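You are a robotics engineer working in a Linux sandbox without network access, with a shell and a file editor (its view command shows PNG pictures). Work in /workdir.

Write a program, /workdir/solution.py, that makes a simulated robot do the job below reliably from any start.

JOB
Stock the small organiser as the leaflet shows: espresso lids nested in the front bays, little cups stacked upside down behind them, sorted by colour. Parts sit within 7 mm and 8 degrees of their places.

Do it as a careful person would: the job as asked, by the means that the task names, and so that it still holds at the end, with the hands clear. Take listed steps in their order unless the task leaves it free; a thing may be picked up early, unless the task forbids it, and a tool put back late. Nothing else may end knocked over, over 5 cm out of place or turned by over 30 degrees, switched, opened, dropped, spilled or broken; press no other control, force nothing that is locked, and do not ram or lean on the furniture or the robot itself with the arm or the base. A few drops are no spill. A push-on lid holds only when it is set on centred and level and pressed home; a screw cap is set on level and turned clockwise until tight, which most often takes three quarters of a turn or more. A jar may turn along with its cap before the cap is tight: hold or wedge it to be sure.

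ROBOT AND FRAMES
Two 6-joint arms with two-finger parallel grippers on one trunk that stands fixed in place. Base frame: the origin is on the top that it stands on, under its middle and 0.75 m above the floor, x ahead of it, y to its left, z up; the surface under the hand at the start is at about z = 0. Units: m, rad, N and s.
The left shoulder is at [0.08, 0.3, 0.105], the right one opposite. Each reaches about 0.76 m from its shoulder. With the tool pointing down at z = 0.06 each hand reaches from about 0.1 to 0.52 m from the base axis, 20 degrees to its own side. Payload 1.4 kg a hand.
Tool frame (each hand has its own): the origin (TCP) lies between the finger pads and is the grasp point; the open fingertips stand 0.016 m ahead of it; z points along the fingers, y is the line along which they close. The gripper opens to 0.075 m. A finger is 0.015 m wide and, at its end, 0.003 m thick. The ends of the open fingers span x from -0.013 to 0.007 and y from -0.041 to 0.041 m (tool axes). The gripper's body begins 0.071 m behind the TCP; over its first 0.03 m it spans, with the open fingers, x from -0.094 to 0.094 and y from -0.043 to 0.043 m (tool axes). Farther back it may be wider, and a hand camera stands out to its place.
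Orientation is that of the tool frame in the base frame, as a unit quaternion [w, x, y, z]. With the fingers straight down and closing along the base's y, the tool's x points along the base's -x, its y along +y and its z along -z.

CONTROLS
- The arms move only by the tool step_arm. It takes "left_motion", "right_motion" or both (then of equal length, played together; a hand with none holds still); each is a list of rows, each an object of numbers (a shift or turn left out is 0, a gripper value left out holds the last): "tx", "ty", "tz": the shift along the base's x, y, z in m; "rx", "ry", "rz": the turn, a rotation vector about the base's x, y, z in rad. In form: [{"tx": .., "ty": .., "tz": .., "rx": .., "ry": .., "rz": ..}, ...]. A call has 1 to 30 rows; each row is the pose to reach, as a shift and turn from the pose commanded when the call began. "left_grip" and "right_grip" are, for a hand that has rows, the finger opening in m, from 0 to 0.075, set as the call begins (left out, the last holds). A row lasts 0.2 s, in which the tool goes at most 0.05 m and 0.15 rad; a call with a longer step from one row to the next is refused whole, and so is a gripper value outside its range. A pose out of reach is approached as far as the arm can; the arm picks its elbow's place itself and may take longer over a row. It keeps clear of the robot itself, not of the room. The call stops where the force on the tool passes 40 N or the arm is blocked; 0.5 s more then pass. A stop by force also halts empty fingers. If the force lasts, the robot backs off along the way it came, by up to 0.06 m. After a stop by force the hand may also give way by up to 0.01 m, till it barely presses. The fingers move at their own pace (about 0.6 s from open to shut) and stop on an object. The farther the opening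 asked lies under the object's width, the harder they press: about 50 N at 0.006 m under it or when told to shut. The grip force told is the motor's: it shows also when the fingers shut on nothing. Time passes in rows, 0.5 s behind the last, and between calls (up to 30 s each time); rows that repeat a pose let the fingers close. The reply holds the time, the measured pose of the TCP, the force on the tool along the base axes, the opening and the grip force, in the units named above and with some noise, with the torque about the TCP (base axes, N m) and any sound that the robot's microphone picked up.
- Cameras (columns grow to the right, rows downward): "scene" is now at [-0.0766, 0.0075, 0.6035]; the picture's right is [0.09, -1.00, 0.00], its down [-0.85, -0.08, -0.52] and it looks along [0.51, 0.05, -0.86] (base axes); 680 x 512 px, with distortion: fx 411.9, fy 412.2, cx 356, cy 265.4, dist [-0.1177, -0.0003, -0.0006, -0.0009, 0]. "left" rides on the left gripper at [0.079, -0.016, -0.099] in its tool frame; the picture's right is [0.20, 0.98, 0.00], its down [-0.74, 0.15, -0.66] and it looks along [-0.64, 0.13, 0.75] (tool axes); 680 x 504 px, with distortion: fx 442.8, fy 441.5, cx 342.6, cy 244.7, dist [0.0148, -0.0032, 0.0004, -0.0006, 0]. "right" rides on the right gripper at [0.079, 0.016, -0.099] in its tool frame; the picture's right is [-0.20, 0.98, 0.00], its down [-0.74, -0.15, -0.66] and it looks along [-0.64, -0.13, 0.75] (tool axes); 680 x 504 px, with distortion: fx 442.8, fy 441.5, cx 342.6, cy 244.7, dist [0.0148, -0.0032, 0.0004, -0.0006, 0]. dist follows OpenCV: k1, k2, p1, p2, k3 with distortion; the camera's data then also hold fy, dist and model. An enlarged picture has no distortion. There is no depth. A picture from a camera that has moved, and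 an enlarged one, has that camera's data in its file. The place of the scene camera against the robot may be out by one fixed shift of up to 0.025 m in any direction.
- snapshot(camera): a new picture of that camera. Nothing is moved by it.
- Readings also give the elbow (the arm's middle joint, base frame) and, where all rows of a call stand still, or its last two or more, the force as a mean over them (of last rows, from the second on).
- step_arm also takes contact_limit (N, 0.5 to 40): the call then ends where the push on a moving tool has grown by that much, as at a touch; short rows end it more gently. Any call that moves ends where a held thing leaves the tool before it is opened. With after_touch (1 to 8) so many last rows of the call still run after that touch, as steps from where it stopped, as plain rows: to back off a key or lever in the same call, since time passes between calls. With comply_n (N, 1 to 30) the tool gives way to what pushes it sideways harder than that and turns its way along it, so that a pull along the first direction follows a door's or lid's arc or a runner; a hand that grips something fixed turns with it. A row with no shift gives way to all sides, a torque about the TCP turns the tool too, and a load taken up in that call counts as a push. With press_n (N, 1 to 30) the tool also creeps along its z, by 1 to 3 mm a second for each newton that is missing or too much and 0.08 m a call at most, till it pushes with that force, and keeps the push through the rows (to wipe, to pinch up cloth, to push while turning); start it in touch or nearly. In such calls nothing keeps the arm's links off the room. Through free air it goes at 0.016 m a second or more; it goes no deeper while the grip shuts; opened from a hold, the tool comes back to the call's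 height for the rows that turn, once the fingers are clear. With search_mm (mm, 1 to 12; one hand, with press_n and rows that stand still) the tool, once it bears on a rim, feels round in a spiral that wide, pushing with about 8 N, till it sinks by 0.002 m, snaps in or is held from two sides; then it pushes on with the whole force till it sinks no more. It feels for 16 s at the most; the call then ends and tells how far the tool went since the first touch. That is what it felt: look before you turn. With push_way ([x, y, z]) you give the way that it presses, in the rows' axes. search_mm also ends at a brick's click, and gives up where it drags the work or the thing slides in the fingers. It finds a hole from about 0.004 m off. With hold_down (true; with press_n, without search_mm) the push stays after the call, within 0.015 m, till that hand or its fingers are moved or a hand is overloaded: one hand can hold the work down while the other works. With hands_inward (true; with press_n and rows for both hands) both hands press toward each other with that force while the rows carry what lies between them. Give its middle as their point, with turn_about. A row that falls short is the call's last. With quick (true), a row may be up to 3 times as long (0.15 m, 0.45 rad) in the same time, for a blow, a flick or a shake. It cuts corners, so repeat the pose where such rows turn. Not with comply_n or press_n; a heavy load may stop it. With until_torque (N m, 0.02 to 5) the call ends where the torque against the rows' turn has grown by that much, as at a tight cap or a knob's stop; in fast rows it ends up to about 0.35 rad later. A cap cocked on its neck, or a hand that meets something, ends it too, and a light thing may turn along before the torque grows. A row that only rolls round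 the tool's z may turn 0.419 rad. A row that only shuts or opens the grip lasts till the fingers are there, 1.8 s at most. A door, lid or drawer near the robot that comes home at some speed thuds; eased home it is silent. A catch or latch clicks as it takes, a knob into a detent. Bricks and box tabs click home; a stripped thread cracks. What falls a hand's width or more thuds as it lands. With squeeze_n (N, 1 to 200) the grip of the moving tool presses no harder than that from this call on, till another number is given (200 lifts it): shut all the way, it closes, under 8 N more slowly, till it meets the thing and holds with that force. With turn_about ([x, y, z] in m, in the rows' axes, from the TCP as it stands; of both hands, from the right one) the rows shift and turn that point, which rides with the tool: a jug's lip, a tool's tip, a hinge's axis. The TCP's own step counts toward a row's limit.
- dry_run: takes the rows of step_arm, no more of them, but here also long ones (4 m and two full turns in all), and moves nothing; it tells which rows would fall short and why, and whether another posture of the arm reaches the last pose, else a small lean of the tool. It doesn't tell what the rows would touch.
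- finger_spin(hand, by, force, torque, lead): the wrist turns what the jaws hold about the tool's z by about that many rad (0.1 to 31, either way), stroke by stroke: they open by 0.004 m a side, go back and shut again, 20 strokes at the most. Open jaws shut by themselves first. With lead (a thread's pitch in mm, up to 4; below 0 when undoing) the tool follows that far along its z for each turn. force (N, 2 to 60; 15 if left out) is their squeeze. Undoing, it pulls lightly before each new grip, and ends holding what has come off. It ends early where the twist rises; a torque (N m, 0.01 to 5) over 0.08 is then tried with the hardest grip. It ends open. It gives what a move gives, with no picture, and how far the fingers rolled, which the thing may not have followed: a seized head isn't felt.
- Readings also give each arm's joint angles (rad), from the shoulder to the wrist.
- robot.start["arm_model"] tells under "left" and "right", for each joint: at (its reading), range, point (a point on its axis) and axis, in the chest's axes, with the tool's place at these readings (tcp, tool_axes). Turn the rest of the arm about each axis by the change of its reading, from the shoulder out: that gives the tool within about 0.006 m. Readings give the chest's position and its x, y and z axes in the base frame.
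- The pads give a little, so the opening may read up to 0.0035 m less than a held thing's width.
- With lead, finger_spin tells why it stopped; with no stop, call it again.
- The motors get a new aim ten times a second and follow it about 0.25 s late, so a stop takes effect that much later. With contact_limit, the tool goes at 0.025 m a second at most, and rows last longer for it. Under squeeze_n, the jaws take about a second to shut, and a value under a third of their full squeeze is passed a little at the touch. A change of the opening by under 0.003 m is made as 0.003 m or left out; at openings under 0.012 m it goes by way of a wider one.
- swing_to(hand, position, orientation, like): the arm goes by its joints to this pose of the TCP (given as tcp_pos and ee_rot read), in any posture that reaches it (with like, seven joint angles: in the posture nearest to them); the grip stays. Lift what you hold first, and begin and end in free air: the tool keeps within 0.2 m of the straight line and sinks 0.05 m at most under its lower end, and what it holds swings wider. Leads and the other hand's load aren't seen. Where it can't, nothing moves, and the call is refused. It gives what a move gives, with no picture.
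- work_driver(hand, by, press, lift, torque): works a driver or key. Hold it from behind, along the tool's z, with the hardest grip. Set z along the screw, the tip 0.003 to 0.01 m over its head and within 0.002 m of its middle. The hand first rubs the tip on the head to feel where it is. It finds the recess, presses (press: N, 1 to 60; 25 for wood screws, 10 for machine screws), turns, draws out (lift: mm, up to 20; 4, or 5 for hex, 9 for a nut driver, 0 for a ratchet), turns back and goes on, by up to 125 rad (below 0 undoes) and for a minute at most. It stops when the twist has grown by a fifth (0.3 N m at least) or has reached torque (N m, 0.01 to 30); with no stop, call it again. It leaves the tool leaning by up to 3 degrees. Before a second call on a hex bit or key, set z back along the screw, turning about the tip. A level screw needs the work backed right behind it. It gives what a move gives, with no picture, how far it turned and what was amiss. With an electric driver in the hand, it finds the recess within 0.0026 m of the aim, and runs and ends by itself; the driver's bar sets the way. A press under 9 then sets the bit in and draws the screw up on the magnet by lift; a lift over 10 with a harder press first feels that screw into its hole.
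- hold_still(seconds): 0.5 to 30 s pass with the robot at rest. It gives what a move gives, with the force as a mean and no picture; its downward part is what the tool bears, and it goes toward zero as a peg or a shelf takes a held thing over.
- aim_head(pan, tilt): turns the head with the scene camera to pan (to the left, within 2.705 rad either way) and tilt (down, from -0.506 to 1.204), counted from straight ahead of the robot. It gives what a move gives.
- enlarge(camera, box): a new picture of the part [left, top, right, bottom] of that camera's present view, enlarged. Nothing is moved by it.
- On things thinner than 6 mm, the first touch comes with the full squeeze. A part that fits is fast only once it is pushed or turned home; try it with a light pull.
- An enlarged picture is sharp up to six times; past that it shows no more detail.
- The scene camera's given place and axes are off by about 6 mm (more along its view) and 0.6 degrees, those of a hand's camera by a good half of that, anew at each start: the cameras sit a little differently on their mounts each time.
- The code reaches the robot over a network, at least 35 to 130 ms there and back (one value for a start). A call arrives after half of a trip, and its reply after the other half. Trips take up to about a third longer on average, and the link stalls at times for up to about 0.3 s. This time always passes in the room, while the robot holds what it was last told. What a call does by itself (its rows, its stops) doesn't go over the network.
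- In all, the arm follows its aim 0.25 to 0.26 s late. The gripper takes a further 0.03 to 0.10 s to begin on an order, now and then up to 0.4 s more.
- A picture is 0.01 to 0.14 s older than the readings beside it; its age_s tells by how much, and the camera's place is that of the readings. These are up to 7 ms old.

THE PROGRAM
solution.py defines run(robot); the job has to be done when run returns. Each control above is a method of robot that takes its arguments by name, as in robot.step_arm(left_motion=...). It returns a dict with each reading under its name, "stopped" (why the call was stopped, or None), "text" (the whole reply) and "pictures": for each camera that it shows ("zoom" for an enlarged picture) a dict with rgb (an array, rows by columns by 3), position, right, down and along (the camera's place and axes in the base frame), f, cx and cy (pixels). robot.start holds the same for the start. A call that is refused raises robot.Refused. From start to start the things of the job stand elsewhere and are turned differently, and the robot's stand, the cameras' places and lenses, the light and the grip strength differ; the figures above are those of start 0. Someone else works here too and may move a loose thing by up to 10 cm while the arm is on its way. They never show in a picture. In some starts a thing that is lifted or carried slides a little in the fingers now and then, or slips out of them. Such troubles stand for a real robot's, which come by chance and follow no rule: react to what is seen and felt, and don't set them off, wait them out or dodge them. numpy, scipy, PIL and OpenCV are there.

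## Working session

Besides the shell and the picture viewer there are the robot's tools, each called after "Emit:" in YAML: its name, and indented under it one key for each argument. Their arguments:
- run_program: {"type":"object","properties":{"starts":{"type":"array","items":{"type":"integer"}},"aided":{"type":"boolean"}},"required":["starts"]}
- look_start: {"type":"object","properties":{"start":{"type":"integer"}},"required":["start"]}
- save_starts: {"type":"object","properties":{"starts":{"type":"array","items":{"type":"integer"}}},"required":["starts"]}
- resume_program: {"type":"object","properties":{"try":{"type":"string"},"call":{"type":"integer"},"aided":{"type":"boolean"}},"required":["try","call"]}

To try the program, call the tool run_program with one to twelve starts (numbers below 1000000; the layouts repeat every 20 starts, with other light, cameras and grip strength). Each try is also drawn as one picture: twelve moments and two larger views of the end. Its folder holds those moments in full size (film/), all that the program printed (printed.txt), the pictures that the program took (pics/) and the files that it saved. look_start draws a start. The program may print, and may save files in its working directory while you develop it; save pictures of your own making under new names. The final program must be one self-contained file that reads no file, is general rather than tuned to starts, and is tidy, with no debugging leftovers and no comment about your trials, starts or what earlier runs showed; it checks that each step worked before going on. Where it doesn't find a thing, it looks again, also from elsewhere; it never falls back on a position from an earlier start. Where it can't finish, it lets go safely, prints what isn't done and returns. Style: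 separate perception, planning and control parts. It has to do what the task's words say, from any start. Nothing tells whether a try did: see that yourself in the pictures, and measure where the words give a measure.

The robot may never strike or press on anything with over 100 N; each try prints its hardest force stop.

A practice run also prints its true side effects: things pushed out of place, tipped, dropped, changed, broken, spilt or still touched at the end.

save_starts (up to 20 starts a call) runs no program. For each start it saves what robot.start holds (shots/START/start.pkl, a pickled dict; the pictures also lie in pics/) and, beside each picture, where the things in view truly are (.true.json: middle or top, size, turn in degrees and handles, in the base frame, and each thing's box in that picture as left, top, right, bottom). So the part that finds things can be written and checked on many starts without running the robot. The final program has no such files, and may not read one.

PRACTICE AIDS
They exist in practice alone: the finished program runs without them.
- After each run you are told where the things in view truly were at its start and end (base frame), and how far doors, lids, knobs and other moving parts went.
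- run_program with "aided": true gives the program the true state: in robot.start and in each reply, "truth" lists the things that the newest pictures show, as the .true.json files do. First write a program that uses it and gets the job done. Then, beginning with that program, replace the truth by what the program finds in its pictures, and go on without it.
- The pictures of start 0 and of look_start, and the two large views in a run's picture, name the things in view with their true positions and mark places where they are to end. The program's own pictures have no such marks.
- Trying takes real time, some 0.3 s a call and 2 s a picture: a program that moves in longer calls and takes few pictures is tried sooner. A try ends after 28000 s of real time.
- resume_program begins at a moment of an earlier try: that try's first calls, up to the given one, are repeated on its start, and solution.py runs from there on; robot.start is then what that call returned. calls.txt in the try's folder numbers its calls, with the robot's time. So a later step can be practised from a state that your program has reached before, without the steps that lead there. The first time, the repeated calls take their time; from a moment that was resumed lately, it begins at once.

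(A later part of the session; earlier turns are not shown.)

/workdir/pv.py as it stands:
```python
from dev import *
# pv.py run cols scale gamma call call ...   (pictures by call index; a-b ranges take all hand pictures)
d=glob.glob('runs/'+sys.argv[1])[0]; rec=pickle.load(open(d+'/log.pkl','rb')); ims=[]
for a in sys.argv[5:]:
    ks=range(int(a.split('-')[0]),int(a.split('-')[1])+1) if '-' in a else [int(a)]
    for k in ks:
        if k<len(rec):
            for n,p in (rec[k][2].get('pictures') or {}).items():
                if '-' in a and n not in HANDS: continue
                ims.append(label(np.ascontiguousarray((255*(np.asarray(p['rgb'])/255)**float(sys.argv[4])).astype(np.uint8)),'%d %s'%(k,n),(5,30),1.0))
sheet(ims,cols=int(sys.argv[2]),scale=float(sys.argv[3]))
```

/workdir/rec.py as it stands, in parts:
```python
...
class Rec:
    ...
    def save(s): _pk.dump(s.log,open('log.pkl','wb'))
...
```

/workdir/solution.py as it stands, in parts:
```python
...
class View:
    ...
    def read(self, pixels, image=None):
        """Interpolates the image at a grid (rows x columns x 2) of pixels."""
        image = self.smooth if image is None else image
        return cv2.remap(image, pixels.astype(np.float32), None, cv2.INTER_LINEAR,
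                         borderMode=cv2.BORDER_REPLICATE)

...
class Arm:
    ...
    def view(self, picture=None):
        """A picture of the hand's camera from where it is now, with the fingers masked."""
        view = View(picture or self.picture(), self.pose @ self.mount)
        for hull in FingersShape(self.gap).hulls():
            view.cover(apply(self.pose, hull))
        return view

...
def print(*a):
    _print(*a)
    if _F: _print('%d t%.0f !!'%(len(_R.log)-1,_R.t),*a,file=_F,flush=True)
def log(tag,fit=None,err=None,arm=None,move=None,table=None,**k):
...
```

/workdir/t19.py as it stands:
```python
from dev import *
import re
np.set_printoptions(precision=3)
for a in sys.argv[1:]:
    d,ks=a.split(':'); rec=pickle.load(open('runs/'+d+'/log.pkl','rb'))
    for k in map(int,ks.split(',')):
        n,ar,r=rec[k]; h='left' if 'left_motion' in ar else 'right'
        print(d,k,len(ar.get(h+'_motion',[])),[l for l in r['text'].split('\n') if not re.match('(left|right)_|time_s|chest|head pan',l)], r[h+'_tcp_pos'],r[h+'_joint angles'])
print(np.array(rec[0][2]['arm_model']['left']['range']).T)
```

```bash
cd /workdir; export OMP_NUM_THREADS=1; grep -h "tilt \([3-9]\|[1-9][0-9]\)" runs/018*/dev.txt | sort | uniq -c; python pv.py 018_start65 2 1.0 0.6 497 527; grep -n "INJECT\|!!\|SLID\|judge\|held?" runs/018_start6[378]/dev.txt | cut -c10-150
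```

```text
      3       TRUE lid [ 0.3 -0.5] z 15 yaw 0 tilt 5 
      1       TRUE lid [-0.7  0.5] z 15 yaw 0 tilt 3 
      1       TRUE lid [-0.7  0.5] z 20 yaw -12 tilt 3 
      1       TRUE lid [-0.7  0.5] z 5 yaw 13 tilt 14
      3       TRUE lid [-0.7  0.5] z 9 yaw 0 tilt 4
      1       TRUE lid [-0.7  1.5] z 10 yaw 0 tilt 3
      2       TRUE lid [-1.7  0.5] z 20 yaw 0 tilt 3 
      1       TRUE lid [-3.7  1.5] z 12 yaw -20 tilt 9
      1       TRUE lid [-7.7  0.5] z 5 yaw -12 tilt 13
      1       TRUE lid [-9.7 -4.5] z 19 yaw 12 tilt 7 
      2       TRUE lid [0.3 2.5] z 9 yaw -1 tilt 4
      4       TRUE lid [0.5 1.2] z 16 yaw -1 tilt 9 
      1       TRUE lid [2.3 1.5] z 15 yaw 0 tilt 11 
start63/dev.txt:27:43 t77 INJECT {'f': (0, 0, 13)}
start63/dev.txt:37:54 t90 SLID [ 3.9  1.3 -1.1 -0.3 -1.3  3.6]
start63/dev.txt:45:62 t97 SLID [ 2.5  1.8 -1.2 -0.2  1.2  6. ]
start63/dev.txt:52:70 t105 SLID [ 4.2  1.1 -1.3  0.1  0.1  1.7]
start63/dev.txt:56:77 t115 judge {'dev': np.float64(1.38)}
start63/dev.txt:57:77 t115 !! The white cup at (0.367, 0.068) does not sit well.
start63/dev.txt:83:108 t154 judge {'dev': np.float64(0.33)}
start63/dev.txt:124:156 t232 SLID [ 1.   0.7  1.7  0.6  1.2 -5. ]
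start63/dev.txt:135:172 t250 judge {'dev': np.float64(0.37)}
start63/dev.txt:162:203 t294 judge {'dev': np.float64(0.23)}
start63/dev.txt:177:215 t311 INJECT {'f': (0, 0, -13)}
start63/dev.txt:191:231 t332 judge {'dev': np.float64(2.13)}
start63/dev.txt:192:231 t332 !! The brown cup at (0.366, -0.030) does not sit well.
start63/dev.txt:223:260 t370 judge {'dev': np.float64(0.32)}
start63/dev.txt:238:271 t388 INJECT {'f': (0, 0, -13)}
start63/dev.txt:247:281 t399 SLID [ 1.6  1.1 -0.6 -2.3  0.2  5. ]
start63/dev.txt:254:289 t406 SLID [ 7.1  1.3 -3.5 -0.6 -1.  -0. ]
start63/dev.txt:261:298 t414 held? s0.23 v0.91 gap 64.5/16.2 Fz 1.3
start63/dev.txt:270:331 t446 judge {'dev': np.float64(1.75)}
start63/dev.txt:271:331 t446 !! The black lid at (0.287, -0.031) does not sit well.
start63/dev.txt:321:379 t525 SLID [ 4.1 -0.  -1.6  0.6 -2.7 -2. ]
start63/dev.txt:327:387 t533 held? s0.39 v0.84 gap 64.5/20.6 Fz 1.4
start63/dev.txt:335:394 t543 judge {'dev': np.float64(0.48)}
start63/dev.txt:336:394 t543 judge {'dev': np.float64(0.14)}
start63/dev.txt:351:405 t565 held? s0.28 v0.98 gap 61.3/0.0 Fz -1.3
start63/dev.txt:352:405 t565 !! Trying again, because the black lid is not in the hand.
start63/dev.txt:416:460 t659 judge {'dev': np.float64(0.37)}
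start63/dev.txt:444:484 t703 judge {'dev': np.float64(0.32)}
start63/dev.txt:461:495 t724 INJECT {'f': (0, 0, 12)}
start63/dev.txt:470:504 t736 SLID [ 9.3  0.  -4.4  0.7  0.5 -0. ]
start63/dev.txt:484:519 t753 judge {'dev': np.float64(1.22)}
start63/dev.txt:485:519 t753 !! The black lid at (0.287, -0.036) does not sit well.
start63/dev.txt:519:547 t789 judge {'dev': np.float64(0.18)}
start63/dev.txt:582:599 t865 judge {'dev': np.float64(0.21)}
start63/dev.txt:618:627 t907 judge {'dev': np.float64(0.16)}
start63/dev.txt:638:638 t928 INJECT {'f': 'drop'}
start63/dev.txt:643:644 t936 !! Trying again, because injected drop.
start63/dev.txt:644:646 t937 held? s0.17 v0.87 gap 69.9/0.2 Fz -0.4
start63/dev.txt:645:646 t937 !! Drawing back again, because the white lid is not in the hand.
start63/dev.txt:656:675 t964 judge {'dev': np.float64(0.41)}
start63/dev.txt:711:711 t1026 INJECT {'f': (0, 0, -12)}
start63/dev.txt:729:727 t1049 judge {'dev': np.float64(1.38)}
start63/dev.txt:730:727 t1049 !! The white lid at (0.291, 0.068) does not sit well.
start63/dev.txt:754:741 t1070 !! Trying again, because the right arm stopped: stopped in row 3 (right hand): the held thing left the tool; th
start63/dev.txt:755:742 t1070 held? s0.20 v0.95 gap 62.4/0.1 Fz -0.7
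start63/dev.txt:756:742 t1070 !! Drawing back again, because the white lid is not in the hand.
start63/dev.txt:767:770 t1099 judge {'dev': np.float64(2.38)}
start63/dev.txt:768:770 t1099 !! The white lid at (0.289, 0.070) does not sit well.
start63/dev.txt:808:796 t1141 judge {'dev': np.float64(0.2)}
start67/dev.txt:27:44 t74 INJECT {'f': (0, 0, 13)}
start67/dev.txt:39:61 t96 judge {'dev': np.float64(1.38)}
start67/dev.txt:40:61 t96 !! The white cup at (0.384, 0.084) does not sit well.
start67/dev.txt:65:92 t137 judge {'dev': np.float64(0.26)}
start67/dev.txt:109:147 t218 judge {'dev': np.float64(0.13)}
start67/dev.txt:136:176 t261 judge {'dev': np.float64(0.19)}
start67/dev.txt:151:188 t278 INJECT {'f': (0, 0, -13)}
start67/dev.txt:165:204 t298 judge {'dev': np.float64(2.25)}
start67/dev.txt:166:204 t298 !! The brown cup at (0.382, -0.014) does not sit well.
start67/dev.txt:197:237 t338 judge {'dev': np.float64(0.27)}
start67/dev.txt:212:248 t357 INJECT {'f': (0, 0, -13)}
start67/dev.txt:220:257 t367 held? s0.34 v0.91 gap 64.5/19.6 Fz -0.2
start67/dev.txt:228:264 t377 judge {'dev': np.float64(0.62)}
start67/dev.txt:229:264 t377 judge {'dev': np.float64(1.75)}
start67/dev.txt:230:264 t377 !! The black lid at (0.308, -0.011) does not sit well.
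start67/dev.txt:247:278 t399 held? s0.18 v0.95 gap 62.0/0.1 Fz -0.7
start67/dev.txt:248:278 t399 !! Trying again, because the black lid is not in the hand.
start67/dev.txt:255:306 t426 judge {'dev': np.float64(1.75)}
start67/dev.txt:256:306 t426 !! The black lid at (0.309, -0.010) does not sit well.
start67/dev.txt:304:352 t506 held? s0.32 v0.89 gap 64.5/19.6 Fz 1.1
start67/dev.txt:312:359 t516 judge {'dev': np.float64(0.12)}
start67/dev.txt:362:402 t589 held? s0.38 v0.88 gap 64.5/20.2 Fz 0.0
start67/dev.txt:370:409 t599 judge {'dev': np.float64(0.12)}
start67/dev.txt:414:444 t663 INJECT {'f': (0, 0, 12)}
start67/dev.txt:422:453 t674 held? s0.41 v0.87 gap 64.5/19.1 Fz 0.1
start67/dev.txt:430:460 t684 judge {'dev': np.float64(1.5)}
start67/dev.txt:431:460 t684 !! The black lid at (0.306, -0.014) does not sit well.
start67/dev.txt:458:482 t711 SLID [ 3.5 -1.1 -2.2  1.6 -1.7 -1. ]
start67/dev.txt:472:497 t729 judge {'dev': np.float64(0.21)}
start67/dev.txt:490:510 t750 held? s0.39 v0.85 gap 64.5/20.4 Fz -0.9
start67/dev.txt:491:510 t750 !! Trying again, because the black lid is not in the hand.
start67/dev.txt:560:568 t843 judge {'dev': np.float64(0.28)}
start67/dev.txt:626:621 t930 judge {'dev': np.float64(0.13)}
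start67/dev.txt:679:657 t989 INJECT {'f': 'drop'}
start67/dev.txt:684:664 t998 !! Trying again, because injected drop.
start67/dev.txt:685:666 t999 held? s0.11 v0.95 gap 70.5/0.1 Fz -0.4
start67/dev.txt:686:666 t999 !! Drawing back again, because the white lid is not in the hand.
start67/dev.txt:697:694 t1026 judge {'dev': np.float64(0.46)}
start67/dev.txt:751:729 t1091 INJECT {'f': (0, 0, -12)}
start67/dev.txt:769:745 t1111 judge {'dev': np.float64(1.62)}
start67/dev.txt:770:745 t1111 !! The white lid at (0.307, 0.084) does not sit well.
start67/dev.txt:810:771 t1144 judge {'dev': np.float64(0.13)}
start68/dev.txt:35:53 t90 SLID [ 2.6  1.4 -1.  -0.2  0.9  8.9]
start68/dev.txt:45:68 t108 judge {'dev': np.float64(0.33)}
start68/dev.txt:51:71 t118 !! Trying again, because the white cup at (0.372, 0.280) is turned otherwise than it seemed.
start68/dev.txt:55:75 t125 judge {'dev': np.float64(0.37)}
start68/dev.txt:61:78 t136 !! Trying again, because the white cup at (0.372, 0.280) is turned otherwise than it seemed.
start68/dev.txt:77:94 t165 INJECT {'f': (0, 0, 13)}
start68/dev.txt:82:98 t171 !! Trying again, because the left arm does not get to where it should.
start68/dev.txt:124:144 t242 judge {'dev': np.float64(0.23)}
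start68/dev.txt:138:157 t262 INJECT {'f': (0, 9, 0)}
start68/dev.txt:152:173 t284 judge {'dev': np.float64(1.38)}
start68/dev.txt:153:173 t284 !! The brown cup at (0.304, -0.016) does not sit well.
start68/dev.txt:182:203 t323 judge {'dev': np.float64(0.5)}
start68/dev.txt:211:234 t365 judge {'dev': np.float64(0.38)}
start68/dev.txt:250:269 t424 INJECT {'f': 'drop'}
start68/dev.txt:255:275 t433 !! Trying again, because injected drop.
start68/dev.txt:256:277 t434 held? s0.15 v1.00 gap 70.3/0.1 Fz 0.1
start68/dev.txt:257:277 t434 !! Drawing back again, because the black lid is not in the hand.
start68/dev.txt:264:305 t462 judge {'dev': np.float64(0.65)}
start68/dev.txt:306:341 t527 INJECT {'f': (0, 0, 13)}
start68/dev.txt:314:349 t538 held? s0.40 v0.83 gap 64.3/26.6 Fz 1.4
start68/dev.txt:322:356 t549 judge {'dev': np.float64(1.75)}
start68/dev.txt:323:356 t549 !! The black lid at (0.226, -0.025) does not sit well.
start68/dev.txt:354:381 t589 judge {'dev': np.float64(0.67)}
start68/dev.txt:386:409 t632 judge {'dev': np.float64(0.37)}
start68/dev.txt:438:450 t699 SLID [ 4.4 -0.6 -2.2  0.5 -0.4  0. ]
start68/dev.txt:452:465 t717 judge {'dev': np.float64(0.18)}
start68/dev.txt:470:479 t739 held? s0.40 v0.82 gap 63.8/21.0 Fz -0.4
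start68/dev.txt:471:479 t739 !! Trying again, because the black lid is not in the hand.
start68/dev.txt:526:522 t807 INJECT {'f': (0, 0, -12)}
start68/dev.txt:542:538 t829 judge {'dev': np.float64(1.38)}
start68/dev.txt:543:538 t829 !! The black lid at (0.227, -0.025) does not sit well.
start68/dev.txt:578:568 t868 judge {'dev': np.float64(0.2)}
start68/dev.txt:628:603 t934 INJECT {'f': (0, -8, 0)}
start68/dev.txt:647:619 t956 judge {'dev': np.float64(0.26)}
start68/dev.txt:719:670 t1038 judge {'dev': np.float64(0.17)}
start68/dev.txt:790:720 t1123 judge {'dev': np.float64(0.27)}
```

View /workdir/v/a.png

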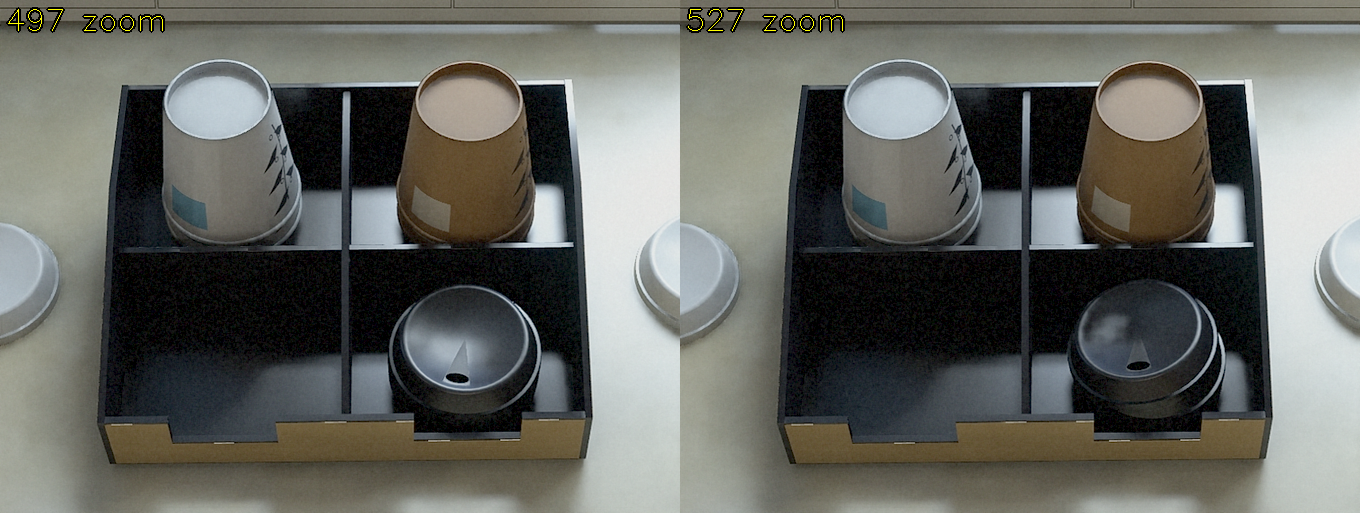

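```bash
cd /workdir; grep -v "TRUE cup\| top \| bay .*cup\|insp" runs/018_start63/dev.txt | awk '$1+0>=43 && $1+0<=77 || $1+0>=262 && $1+0<=405 || $1+0>=490 && $1+0<=520 || /TRUE/ && p {print; p=1; next} {p=0}' | cut -c1-150
```

```text
43 t77 held s0.74 v0.79 [ 0.7 -1.   0.1 -1.1 -0.5  0.1] gap 48.3/1.0 Fz -1.2 mark 0
43 t77 INJECT {'f': (0, 0, 13)}
45 t81 held s0.87 v0.79 [-0.5 -0.3  0.5 -0.1 -0.3  0.2] gap 48.3/1.5 Fz -1.9 mark -1
45 t81 locate s0.77 v0.36 [-0.7  2.3  1.2  0.1  0.3 -0. ] {'again': False}
49 t85 held s0.87 v0.78 [-0.  -0.   0.2  0.2 -0.  -0.8] gap 48.3/0.8 Fz 0.4 mark -1
49 t85 locate s0.88 v0.23 [ 2.1 -0.9  1.7  0.1  0.2 -0.2] {'again': True}
50 t87 down [  2.2  -0.4 -19.4   0.   -0.    0.3] gap 48.3/1.5 Fz 2.0
51 t88 down [-1.4  1.  -9.7 -0.1  0.  -0. ] gap 48.3/1.3 Fz 1.6
52 t89 down [-0.6  0.8 -2.2  0.  -0.   0.1] gap 48.3/1.3 Fz 0.2
53 t90 down+ [-0.6  0.3 -0.3 -0.   0.1  0. ] gap 48.3/1.8 Fz 0.2
54 t90 held s0.63 v0.80 [ 3.5  2.1 -1.1 -0.  -1.3  3.6] gap 48.3/1.8 Fz 0.2 mark 4
54 t90 SLID [ 3.9  1.3 -1.1 -0.3 -1.3  3.6]
57 t93 held s0.86 v0.78 [-3.5 -1.8  1.1 -0.   1.2 -3.4] gap 48.3/0.7 Fz 2.1 mark -4
57 t93 locate s0.88 v0.23 [-0.3  1.1 -0.5  0.2  0.1  0.1] {'again': True}
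58 t94 down [ -0.2   0.7 -16.    0.7  -0.4   0.4] gap 48.3/0.7 Fz 0.6
59 t95 down [ 1.   1.1 -8.2 -0.   0.1  0.4] gap 48.3/0.5 Fz 0.7
60 t96 down [ 0.1  0.4 -3.  -0.1  0.2 -0.2] gap 48.3/1.2 Fz 1.1
61 t97 down+ [-1.2  0.6 -0.7 -0.2  0.1  0.1] gap 48.3/1.4 Fz -1.0
62 t97 held s0.63 v0.80 [ 2.1  2.3 -1.2 -0.5  1.1  6. ] gap 48.3/1.4 Fz -1.0 mark 6
62 t97 SLID [ 2.5  1.8 -1.2 -0.2  1.2  6. ]
66 t101 held s0.87 v0.78 [-2.4 -2.   1.1  0.5 -1.  -6.3] gap 48.3/0.8 Fz -1.9 mark -7
66 t101 locate s0.90 v0.22 [-0.6 -0.4  0.4 -0.1  0.1  0.2] {'again': True}
67 t103 down [  1.5  -0.9 -25.2  -0.4   0.6   0. ] gap 48.3/0.7 Fz 0.1
68 t104 down [-0.4 -1.7 -9.4 -0.4  0.1  0.3] gap 48.3/1.1 Fz 0.9
69 t105 down [ 1.6 -0.2  2.9  0.3 -0.5 -0.4] gap 48.3/0.9 Fz -0.5
70 t105 held s0.60 v0.81 [ 3.9  2.  -1.3  0.1  0.2  1.7] gap 48.3/0.9 Fz -0.5 mark 2
70 t105 SLID [ 4.2  1.1 -1.3  0.1  0.1  1.7]
71 t106 open gap 62.1/0.0 Fz -0.1
77 t115 judge {'dev': np.float64(1.38)}
77 t115 !! The white cup at (0.367, 0.068) does not sit well.
77 t115 survey org [331.1  18.9] -0.1 loose 11 all True 
77 t115 MOVE white cup at (0.367, 0.068) left lean 17 yaw -14 -> -25 BAY cost 0.1
262 t380 locate s0.79 v1.00 [ 0.6 -2.4 -4.8  1.4  0.4 -0.1] {'again': False}
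262 t380 mark mark 1
265 t382 locate s0.82 v1.00 [-0.7  1.7  2.5 -0.   0.6  0. ] {'again': True}
265 t382 mark mark 0
266 t384 down [ 0.3  1.1 -8.5 -0.2 -0.2  0.2] gap 75.1/0.1 Fz 2.4
267 t385 down [ 0.5 -1.  -0.4 -0.1  0.   0.1] gap 74.8/0.0 Fz 4.9
269 t387 grip [ 0.2 -0.9 -0.5  0.1  0.3 -0.1] gap 64.5/16.7 Fz 4.6
271 t388 held s0.78 v0.86 [ 0.3 -0.3 -0.4  0.1  1.6 -1. ] gap 64.5/16.7 Fz -1.8 mark -1
271 t388 INJECT {'f': (0, 0, -13)}
273 t392 held s0.80 v0.85 [-0.8  0.2  0.5  1.1  0.2 -0. ] gap 64.5/16.8 Fz -0.9 mark 0
273 t392 locate s0.79 v0.46 [-0.2  0.2  0.6 -0.1  0.1 -0.1] {'again': False}
277 t395 held s0.79 v0.85 [ 0.1  0.1  0.7  0.2 -1.4 -0. ] gap 64.5/16.0 Fz -0.8 mark 0
277 t395 locate s0.81 v0.29 [ 0.   0.3  0.4 -0.1 -0.   0. ] {'again': True}
278 t396 down [ -0.6  -0.5 -26.6   0.5   0.8  -0.1] gap 64.5/16.2 Fz 0.4
279 t398 down [ 0.6 -0.9 -7.  -0.3 -0.3 -0.2] gap 64.5/16.0 Fz 0.2
280 t399 down [-0.8  0.8 -1.3  0.2  0.   0.1] gap 64.5/16.4 Fz 0.7
281 t399 held s0.42 v0.86 [ 1.8  0.7 -0.6 -2.2  0.8  5. ] gap 64.5/16.4 Fz 0.7 mark 5
281 t399 SLID [ 1.6  1.1 -0.6 -2.3  0.2  5. ]
285 t402 held s0.84 v0.85 [-1.9 -0.6  0.5  2.1 -0.9 -5. ] gap 64.5/16.2 Fz 0.4 mark -5
285 t402 locate s0.80 v0.29 [-0.4 -0.2 -0.3  0.1 -0.1  0. ] {'again': True}
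286 t404 down [  0.2   0.9 -22.4  -0.6   0.5   0.3] gap 64.5/16.3 Fz 0.8
287 t405 down [-1.1 -0.9 -7.8  0.2 -0.  -0.2] gap 64.5/16.0 Fz 0.8
288 t406 down [ 0.5 -0.7  1.4  0.1 -0.1 -0.2] gap 64.5/17.0 Fz -0.9
289 t406 held s0.43 v0.92 [ 7.2 -0.3 -3.5 -0.8 -0.9  0. ] gap 64.5/17.0 Fz -0.9 mark None
289 t406 SLID [ 7.1  1.3 -3.5 -0.6 -1.  -0. ]
293 t410 held s0.67 v0.94 [ 1.4 -0.4 -0.4  0.6  1.5 -0. ] gap 64.5/16.4 Fz -0.6 mark None
293 t410 locate s0.79 v0.34 [ 0.4 -0.1 -0.2 -0.1  0.1 -0.2] {'again': True}
294 t411 down [  0.5   1.5 -21.4  -0.1  -0.3   0.1] gap 64.5/16.3 Fz 0.7
295 t412 down [-0.3 -0.2 -8.3  0.1  0.1  0. ] gap 64.5/16.2 Fz -0.2
296 t414 down [ 0.4  0.8 -3.1  0.3  0.3  0.2] gap 64.5/16.4 Fz 1.7
297 t414 down+ [ 0.5  0.6 -1.3  0.2  0.3  0. ] gap 64.5/16.2 Fz 1.3
298 t414 held? s0.23 v0.91 gap 64.5/16.2 Fz 1.3
299 t416 open gap 68.3/0.1 Fz 0.7
305 t425 bay s0.47 v1.00 [-7.5  0.7 -0.3  0.6 -0.9  0. ] mark None {'part': 'black lid at (0.293, -0.030)', 'anyhow': False}
331 t446 bay s0.81 v1.00 [-5.6 -0.8 -0.7 -0.5 13.6 -0. ] mark -14 {'part': 'black lid at (0.293, -0.030)', 'anyhow': True}
331 t446 judge {'dev': np.float64(1.75)}
331 t446 !! The black lid at (0.287, -0.031) does not sit well.
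331 t446 survey org [331.1  18.9] -0.1 loose 7 all True 
      TRUE lid [-7.7  0.5] z 5 yaw -12 tilt 13
331 t446 MOVE black lid at (0.287, -0.031) left lean 31 yaw 1 -> -90 [130. -60.] cost 18.5
334 t463 locate s0.68 v1.00 [ 2.   2.5  3.2 -0.3 -0.9  1.2] {'again': False}
334 t463 mark mark 0
337 t466 locate s0.72 v1.00 [ 0.7  0.2 -1.4  0.6 -1.  -0.1] {'again': True}
337 t466 mark mark None
338 t467 down [ -0.9  -0.3 -21.7   0.1  -0.   -0.3] gap 68.0/0.0 Fz 0.7
339 t468 down [-1.2  0.5 -8.2  0.   0.1  0. ] gap 68.0/0.1 Fz 0.3
340 t469 down [-0.7 -0.4  0.5  0.   0.1  0. ] gap 68.0/0.1 Fz -0.2
342 t471 grip [ 0.3 -0.4  1.2  0.   0.2  0.2] gap 64.0/15.9 Fz 2.1
344 t473 held s0.73 v0.79 [-6.5  0.4  7.1  1.3 -0.5  0.7] gap 64.0/15.6 Fz -0.7 mark 1
346 t478 held s0.82 v0.79 [ 0.2  0.  -0.   0.5 -0.3  1.1] gap 64.0/15.7 Fz 0.4 mark 1
347 t479 down [  0.3  -1.1 -18.8  -0.1   0.2  -0.1] gap 64.0/15.9 Fz 0.9
348 t480 down [ 0.1  0.4 -7.9 -0.   0.1 -0. ] gap 64.0/15.9 Fz 0.5
349 t481 down [-0.4  0.5 -5.4  0.   0.  -0.1] gap 64.0/15.7 Fz 6.5
350 t482 down+ [ 0.1  0.5 -5.1  0.2  0.  -0.1] gap 64.0/16.0 Fz 11.5
351 t483 open gap 75.1/0.1 Fz -0.4
357 t493 survey org [331.1  18.9] -0.1 loose 7 all True 
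357 t493 MOVE black lid at (0.130, -0.060) left lean 17 yaw -105 -> -0 BAY cost 6.0
360 t506 locate s0.86 v1.00 [-0.5 -1.5 -1.   0.2  0.2  0. ] {'again': False}
360 t506 mark mark -2
363 t508 locate s0.85 v1.00 [0.5 1.3 0.6 0.2 0.2 0. ] {'again': True}
363 t508 mark mark 0
364 t509 down [-1.   3.6 -9.3 -0.1 -0.2  0. ] gap 75.1/0.1 Fz 0.9
365 t510 down [ 1.   0.4 -0.8  0.1 -0.1  0.1] gap 75.1/0.0 Fz 5.0
367 t512 grip [ 2.  -0.3 -0.4  0.1 -0.3  0. ] gap 64.5/20.5 Fz 4.5
369 t514 held s0.84 v0.84 [-1.8  0.6  0.6 -0.1  0.4  1. ] gap 64.5/20.8 Fz -0.4 mark 1
371 t518 held s0.77 v0.86 [-0.9 -0.2 -0.  -0.2  1.6 -1. ] gap 64.5/20.8 Fz -0.7 mark -1
371 t518 locate s0.78 v0.50 [ 0.7  1.3 -0.1 -0.1  0.1  0.1] {'again': False}
375 t522 held s0.71 v0.86 [ 0.2  0.1 -0.1  0.1 -0.1 -0. ] gap 64.5/21.4 Fz -0.4 mark 0
375 t522 locate s0.77 v0.36 [-0.1 -0.1  0.4 -0.1 -0.  -0.1] {'again': True}
376 t523 down [ -0.3  -0.7 -22.8   0.4   0.4   0. ] gap 64.5/20.8 Fz 0.6
377 t524 down [-1.1 -0.2 -8.7  0.1  0.1 -0. ] gap 64.5/21.1 Fz 0.6
378 t525 down [ 0.2  0.3 -0.3 -0.   0.1  0.1] gap 64.5/20.5 Fz 1.0
379 t525 held s0.51 v0.89 [ 4.1 -0.  -1.6  0.5 -2.7 -2. ] gap 64.5/20.5 Fz 1.0 mark -2
379 t525 SLID [ 4.1 -0.  -1.6  0.6 -2.7 -2. ]
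383 t529 held s0.76 v0.86 [-4.  -0.1  2.3 -0.7  1.3  2. ] gap 64.5/20.5 Fz 1.1 mark 2
383 t529 locate s0.77 v0.41 [-0.   0.1  0.1 -0.1 -0.1  0. ] {'again': True}
384 t530 down [  1.    1.  -21.5   0.8  -0.6  -0.3] gap 64.5/20.5 Fz -0.1
385 t531 down [-0.8 -0.1 -8.2  0.3  0.2 -0.4] gap 64.5/20.5 Fz 0.8
386 t533 down [ 0.2 -0.2 -0.7 -0.1  0.1  0.2] gap 64.5/20.6 Fz 1.4
387 t533 held? s0.39 v0.84 gap 64.5/20.6 Fz 1.4
388 t534 open gap 68.3/0.2 Fz -0.8
394 t543 bay s0.71 v1.00 [-0.1  0.7 -0.2 -0.2  2.5  0. ] mark -1 {'part': 'black lid at (0.293, -0.030)', 'anyhow': False}
394 t543 judge {'dev': np.float64(0.48)}
394 t543 judge {'dev': np.float64(0.14)}
394 t543 survey org [331.1  18.9] -0.1 loose 6 all True 
      TRUE lid [0.3 1.5] z 6 yaw 1 tilt 0
394 t543 MOVE black lid at (0.222, -0.174) right lean 17 yaw -12 -> 90 [130. -60.] cost 9.2
397 t558 locate s0.92 v1.00 [ 0.8  0.6 -2.4  0.2  0.6  0. ] {'again': False}
397 t558 mark mark 0
399 t560 locate s0.95 v1.00 [-1.  -1.   0.2  0.1  0.3  0. ] {'again': True}
399 t560 mark mark 0
400 t561 down [ 0.7  0.7 -7.8  0.2 -0.1 -0.1] gap 75.1/0.1 Fz 1.2
401 t562 down [-0.1  0.7 -1.6  0.1 -0.1 -0.1] gap 75.1/0.1 Fz 0.9
403 t564 grip [-0.2  0.5 -0.6 -0.   0.1 -0.2] gap 64.3/15.9 Fz 4.7
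405 t565 held? s0.28 v0.98 gap 61.3/0.0 Fz -1.3
405 t565 !! Trying again, because the black lid is not in the hand.
490 t720 down [  1.    1.2 -10.   -0.1   0.2   0.1] gap 75.1/0.1 Fz 1.3
491 t721 down [-0.   0.  -1.2  0.2  0.1 -0. ] gap 75.1/0.0 Fz 0.5
493 t723 grip [ 1.3 -0.8 -0.7  0.2 -0.5 -0.1] gap 64.5/20.8 Fz 1.0
495 t724 held s0.84 v0.84 [-0.9  1.4  1.3 -0.3 -0.3 -0. ] gap 64.5/21.3 Fz 0.5 mark 0
495 t724 INJECT {'f': (0, 0, 12)}
497 t729 held s0.69 v0.85 [-1.2 -0.3  0.3  0.1  1.7 -1. ] gap 64.5/20.8 Fz -0.9 mark -1
497 t729 locate s0.78 v0.49 [ 1.   2.3  0.5  0.3 -0.1  0.2] {'again': False}
500 t732 held s0.72 v0.84 [ 0.5  0.2  0.3 -0.  -1.8  1. ] gap 64.5/20.8 Fz 0.4 mark 1
500 t732 locate s0.78 v0.41 [-0.1 -0.4 -0.5 -0.  -0.1 -0.1] {'again': True}
501 t734 down [ -0.7  -1.  -19.6  -0.1   0.2   0.3] gap 64.5/21.4 Fz 0.2
502 t735 down [-0.2  0.1 -7.8 -0.2  0.1  0.3] gap 64.5/20.7 Fz -0.4
503 t736 down [ 0.4  0.5 -0.4 -0.4 -0.1  0.1] gap 64.5/21.2 Fz 0.5
504 t736 held s0.45 v0.91 [ 9.   2.  -4.4  0.6  0.7  0. ] gap 64.5/21.2 Fz 0.5 mark None
504 t736 SLID [ 9.3  0.  -4.4  0.7  0.5 -0. ]
508 t739 held s0.56 v0.94 [ 0.7  1.5 -1.5 -0.8  0.5  0. ] gap 64.5/20.8 Fz 0.6 mark None
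508 t739 locate s0.77 v0.44 [-1.3 -1.4  0.7  0.1 -0.2 -0.2] {'again': True}
509 t741 down [  0.3  -0.4 -22.4   0.5   0.    0. ] gap 64.5/20.9 Fz -0.3
510 t742 down [-0.1 -0.4 -7.5 -0.2  0.1  0.1] gap 64.5/21.2 Fz 0.0
511 t743 down [-0.3  0.6 -1.8  0.2  0.2 -0.2] gap 64.5/20.8 Fz 1.1
512 t743 held s0.57 v0.91 [-0.9 -1.6  1.5  0.4 -0.6  0. ] gap 64.5/20.8 Fz 1.1 mark None
513 t744 open gap 68.3/0.0 Fz -0.1
519 t753 bay s0.80 v1.00 [-5.6 -6.5 -0.1 -1.9 -1.8 -0. ] mark 8 {'part': 'black lid at (0.293, -0.030)', 'anyhow': False}
519 t753 judge {'dev': np.float64(1.22)}
519 t753 !! The black lid at (0.287, -0.036) does not sit well.
519 t753 survey org [331.1  18.9] -0.1 loose 5 all True 
      TRUE lid [-9.7 -4.5] z 19 yaw 12 tilt 7 
      TRUE lid [ 0.3 -0.5] z 11 yaw -2 tilt 0 
      TRUE lid [ 0.3 -0.5] z 6 yaw -1 tilt 0
519 t753 MOVE black lid at (0.287, -0.036) right lean 24 yaw 8 -> -0 BAY cost 13.0
```

```bash
cd /workdir; export OMP_NUM_THREADS=1; python pv.py 018_start63 3 0.66 0.6 399 405 281 289 293 504; cp v/a.png v/b.png; python pv.py 018_start67 2 0.66 0.6 505-510; cp v/a.png v/c.png;  python pv.py 018_start68 2 0.66 0.6 474-479; python -c "
from PIL import Image
import numpy as np
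a,c=Image.open('v/a.png'),Image.open('v/c.png'); M=Image.new('RGB',(max(a.width,c.width),a.height+c.height)); M.paste(c,(0,0)); M.paste(a,(0,c.height)); M.save('v/a.png')"; grep -A9 -B9 "^510 .*held?" runs/018_start67/dev.txt | grep -v TRUE | cut -c1-140;  grep -A9 -B9 "^479 .*held?" runs/018_start68/dev.txt | grep -v TRUE| cut -c1-140; python t19.py 018_start63:403,404,405
```

```text
497 t729 MOVE black lid at (0.353, 0.294) left lean -0 yaw -99 -> -75 [170. 140.] cost 10.9
500 t742 locate s0.73 v0.68 [-1.1  0.2 -4.7  0.4  1.  -0.1] {'again': False}
500 t742 mark mark 0
503 t744 locate s0.64 v0.63 [-0.9 -0.7  2.4 -0.2 -0.2 -0. ] {'again': True}
503 t744 mark mark None
504 t746 down [-0.3 -0.6 -8.2  0.1 -0.1 -0.2] gap 75.0/0.0 Fz 0.3
505 t747 down [-0.1 -0.4 -3.5 -0.   0.3 -0.5] gap 75.0/0.1 Fz 4.9
506 t748 down+ [-0.2  0.2 -3.1 -0.3  0.1  0.2] gap 74.7/0.0 Fz 6.6
508 t750 grip [-2.1  0.4 -3.1 -0.2  0.6  0.1] gap 64.5/20.3 Fz 6.2
510 t750 held? s0.39 v0.85 gap 64.5/20.4 Fz -0.9
510 t750 !! Trying again, because the black lid is not in the hand.
514 t758 insp s0.76 v1.00 [-0.3 -0.8 -0.1 -0.   0.   0.3]
515 t758 bay s0.89 v1.00 [ 0.  -0.3 -0.1  0.   0.3 -0. ] mark 0 {'part': 'white cup at (0.384, 0.085)', 'anyhow': False}
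515 t758 top {'bay': 'white cups', 'dev': np.float64(0.06)}
515 t758 bay s0.77 v1.00 [-2.2  0.2  0.1  0.2  1.9  0. ] mark -1 {'part': 'brown cup at (0.383, -0.018)', 'anyhow': False}
515 t758 top {'bay': 'brown cups', 'dev': np.float64(0.12)}
515 t758 bay s0.80 v1.00 [-0.2 -0.2 -0.2 -0.8  1.3 -0. ] mark 0 {'part': 'black lid at (0.306, -0.013)', 'anyhow': False}
515 t758 top {'bay': 'black lids', 'dev': np.float64(0.03)}
515 t758 survey org [345.3  35.5] -0.1 loose 4 all True 
465 t717 MOVE black lid at (0.275, 0.282) left lean -0 yaw -110 -> 75 [170. 200.] cost 11.3
468 t729 locate s0.72 v0.59 [-1.4 -2.  -0.2 -0.1 -0.4  0. ] {'again': False}
468 t729 mark mark None
472 t732 locate s0.66 v0.58 [ 0.1 -1.  -0.8 -0.1 -0.1 -0. ] {'again': True}
472 t732 mark mark None
473 t734 down [-1.3  0.4 -9.4  0.1  0.5  0. ] gap 74.9/0.1 Fz 1.4
474 t735 down [-0.2 -0.3 -2.3  0.   0.2  0.2] gap 74.9/0.1 Fz 4.2
475 t736 down+ [-0.1  0.2 -2.2  0.   0.2  0.2] gap 74.9/0.2 Fz 6.1
477 t738 grip [-0.9  0.2 -2.4 -0.4  0.1  0.1] gap 63.8/21.1 Fz 5.6
479 t739 held? s0.40 v0.82 gap 63.8/21.0 Fz -0.4
479 t739 !! Trying again, because the black lid is not in the hand.
483 t746 insp s0.77 v1.00 [-0.1 -0.1 -0.  -0.  -0.   0.2]
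484 t746 bay s0.93 v1.00 [-0.  -0.3 -0.1 -0.1  0.2  0. ] mark 0 {'part': 'white cup at (0.303, 0.073)', 'anyhow': False}
484 t746 top {'bay': 'white cups', 'dev': np.float64(0.04)}
484 t746 bay s0.76 v1.00 [-3.2  0.9 -0.2  0.3  2.5  0. ] mark None {'part': 'brown cup at (0.302, -0.027)', 'anyhow': False}
484 t746 top {'bay': 'brown cups', 'dev': np.float64(0.12)}
484 t746 bay s0.73 v1.00 [-0.3  0.7  0.1  2.6  0.7 -0. ] mark 0 {'part': 'black lid at (0.228, -0.026)', 'anyhow': False}
484 t746 top {'bay': 'black lids', 'dev': np.float64(0.02)}
484 t746 survey org [266.2  23.7] -0.4 loose 4 all True 
018_start63 403 1 ["right joints allow a turn about the tool's z of: [1.047, -3.316]"] [0.2185, -0.1573, 0.0214] [0.752, -0.276, 0.0, 2.47, 0.712, 1.801, 0.92]
018_start63 404 3 ["right joints allow a turn about the tool's z of: [1.047, -3.316]"] [0.2174, -0.1575, 0.0407] [0.752, -0.302, 0.0, 2.405, 0.81, 1.798, 0.922]Traceback (most recent call last):
  File "/workdir/t19.py", line 8, in <module>
    print(d,k,len(ar.get(h+'_motion',[])),[l for l in r['text'].split('\n') if not re.match('(left|right)_|time_s|chest|head pan',l)], r[h+'_tcp_pos'],r[h+'_joint angles'])
                                                                                                                                       ~^^^^^^^^^^^^^^
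KeyError: 'right_tcp_pos'
```

View /workdir/v/b.png

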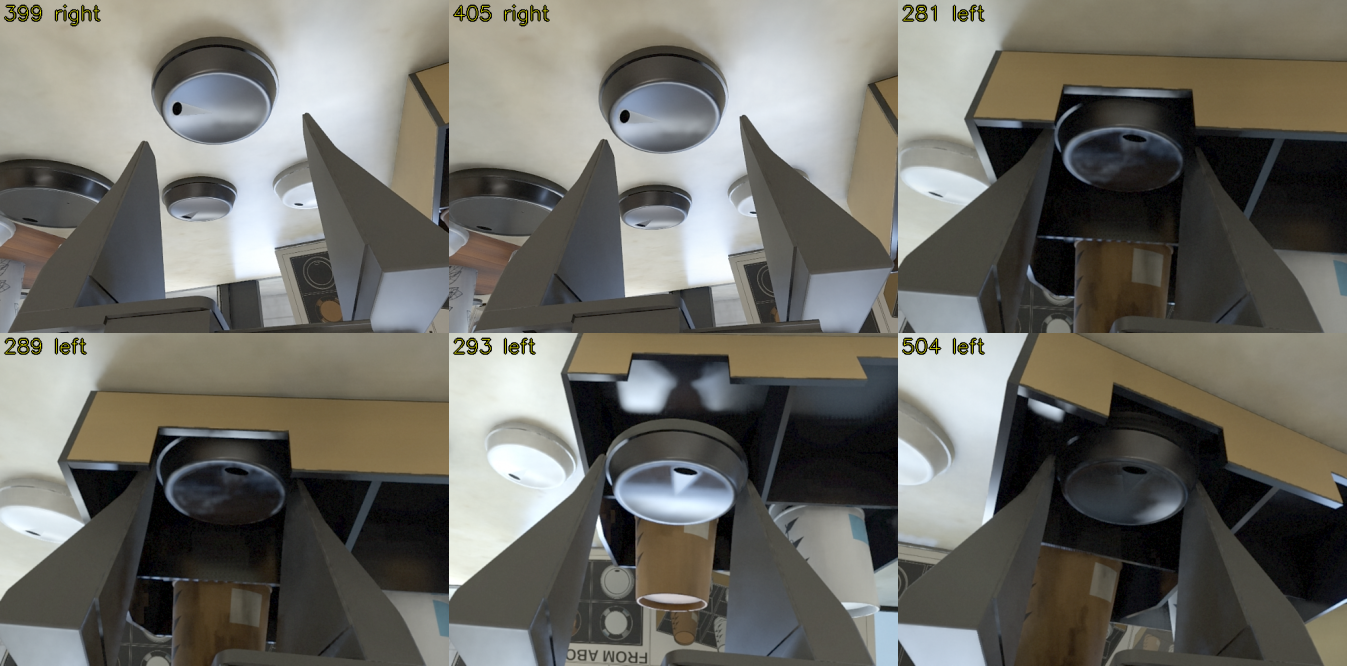

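View /workdir/v/a.png

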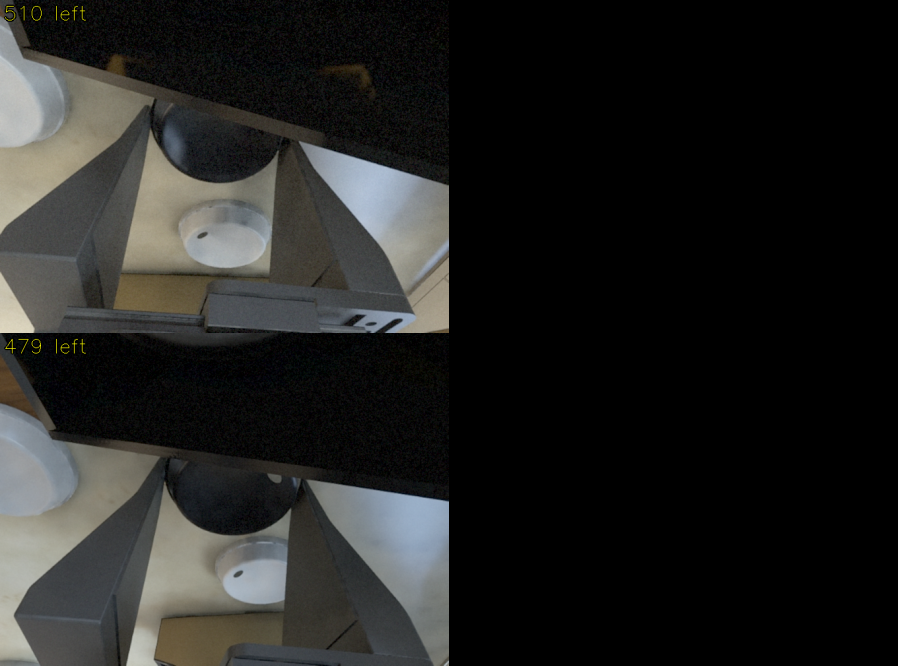

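```bash
cd /workdir; export OMP_NUM_THREADS=1; cp solution.py /tmp/sol_018.py; cat > t32.py <<'EOF'
# replays a run with the program that made it, and dumps the inputs of some perception calls
import sys,pickle,glob,os
src=open(sys.argv[1]).read(); os.makedirs('/tmp/rp',exist_ok=True)
for d in sys.argv[2:]:
    G={'__name__':'__main__'}; exec(src,G)
    class Replay:
        class Refused(Exception): pass
        def __init__(s,d):
            s.rec=pickle.load(open(f'/workdir/runs/{d}/log.pkl','rb')); s.start=s.rec[0][2]; s.k=0
        def __getattr__(s,n):
            def g(**a):
                s.k+=1
                if s.k>=len(s.rec) or s.rec[s.k][0]!=n: raise SystemExit('end of log %d'%s.k)
                return s.rec[s.k][2]
            return g
    r=Replay(d); out=[]; _sh=G['Arm'].see_held; _mb=G['measure_in_bay']
    def sh(self,view,part,in_hand):
        op=view.open.copy(); res=_sh(self,view,part,in_hand)
        out.append(('held',r.k,self.name,view.pose,op,self.pose,self.gap,part.shape.name,part.colour,in_hand,res)); return res
    def mb(view,part,anyhow=False):
        k=max(i for i in range(r.k+1) if r.rec[i][0]=='enlarge' and np.array_equal(np.asarray(r.rec[i][2]['pictures']['zoom']['rgb'][:9],np.float32),view.rgb[:9]))
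        res=_mb(view,part,anyhow); out.append(('bay',k,view.pose,part.shape.name,part.colour,part.pose,anyhow,res and res.pose)); return res
    np=G['np']; G['Arm'].see_held=sh; G['measure_in_bay']=mb; G['Rec'].save=lambda s:0; os.chdir('/tmp/rp')
    try: G['run'](r)
    except SystemExit as e: print(e)
    pickle.dump(out,open(f'/workdir/runs/{d}/aux.pkl','wb')); print(d,len(out),r.k,flush=True)
EOF
(python t32.py /tmp/sol_018.py 018_start63 018_start67 > /tmp/r1.txt 2>&1 & python t32.py /tmp/sol_018.py 018_start65 018_start68 > /tmp/r2.txt 2>&1; wait); grep -v "^The\|^Try\|^Draw" /tmp/r1.txt /tmp/r2.txt
```

```text
Still running in the background as job /tmp/bash_jobs.1000/f0f7512ce5fe (pid 6278).
```

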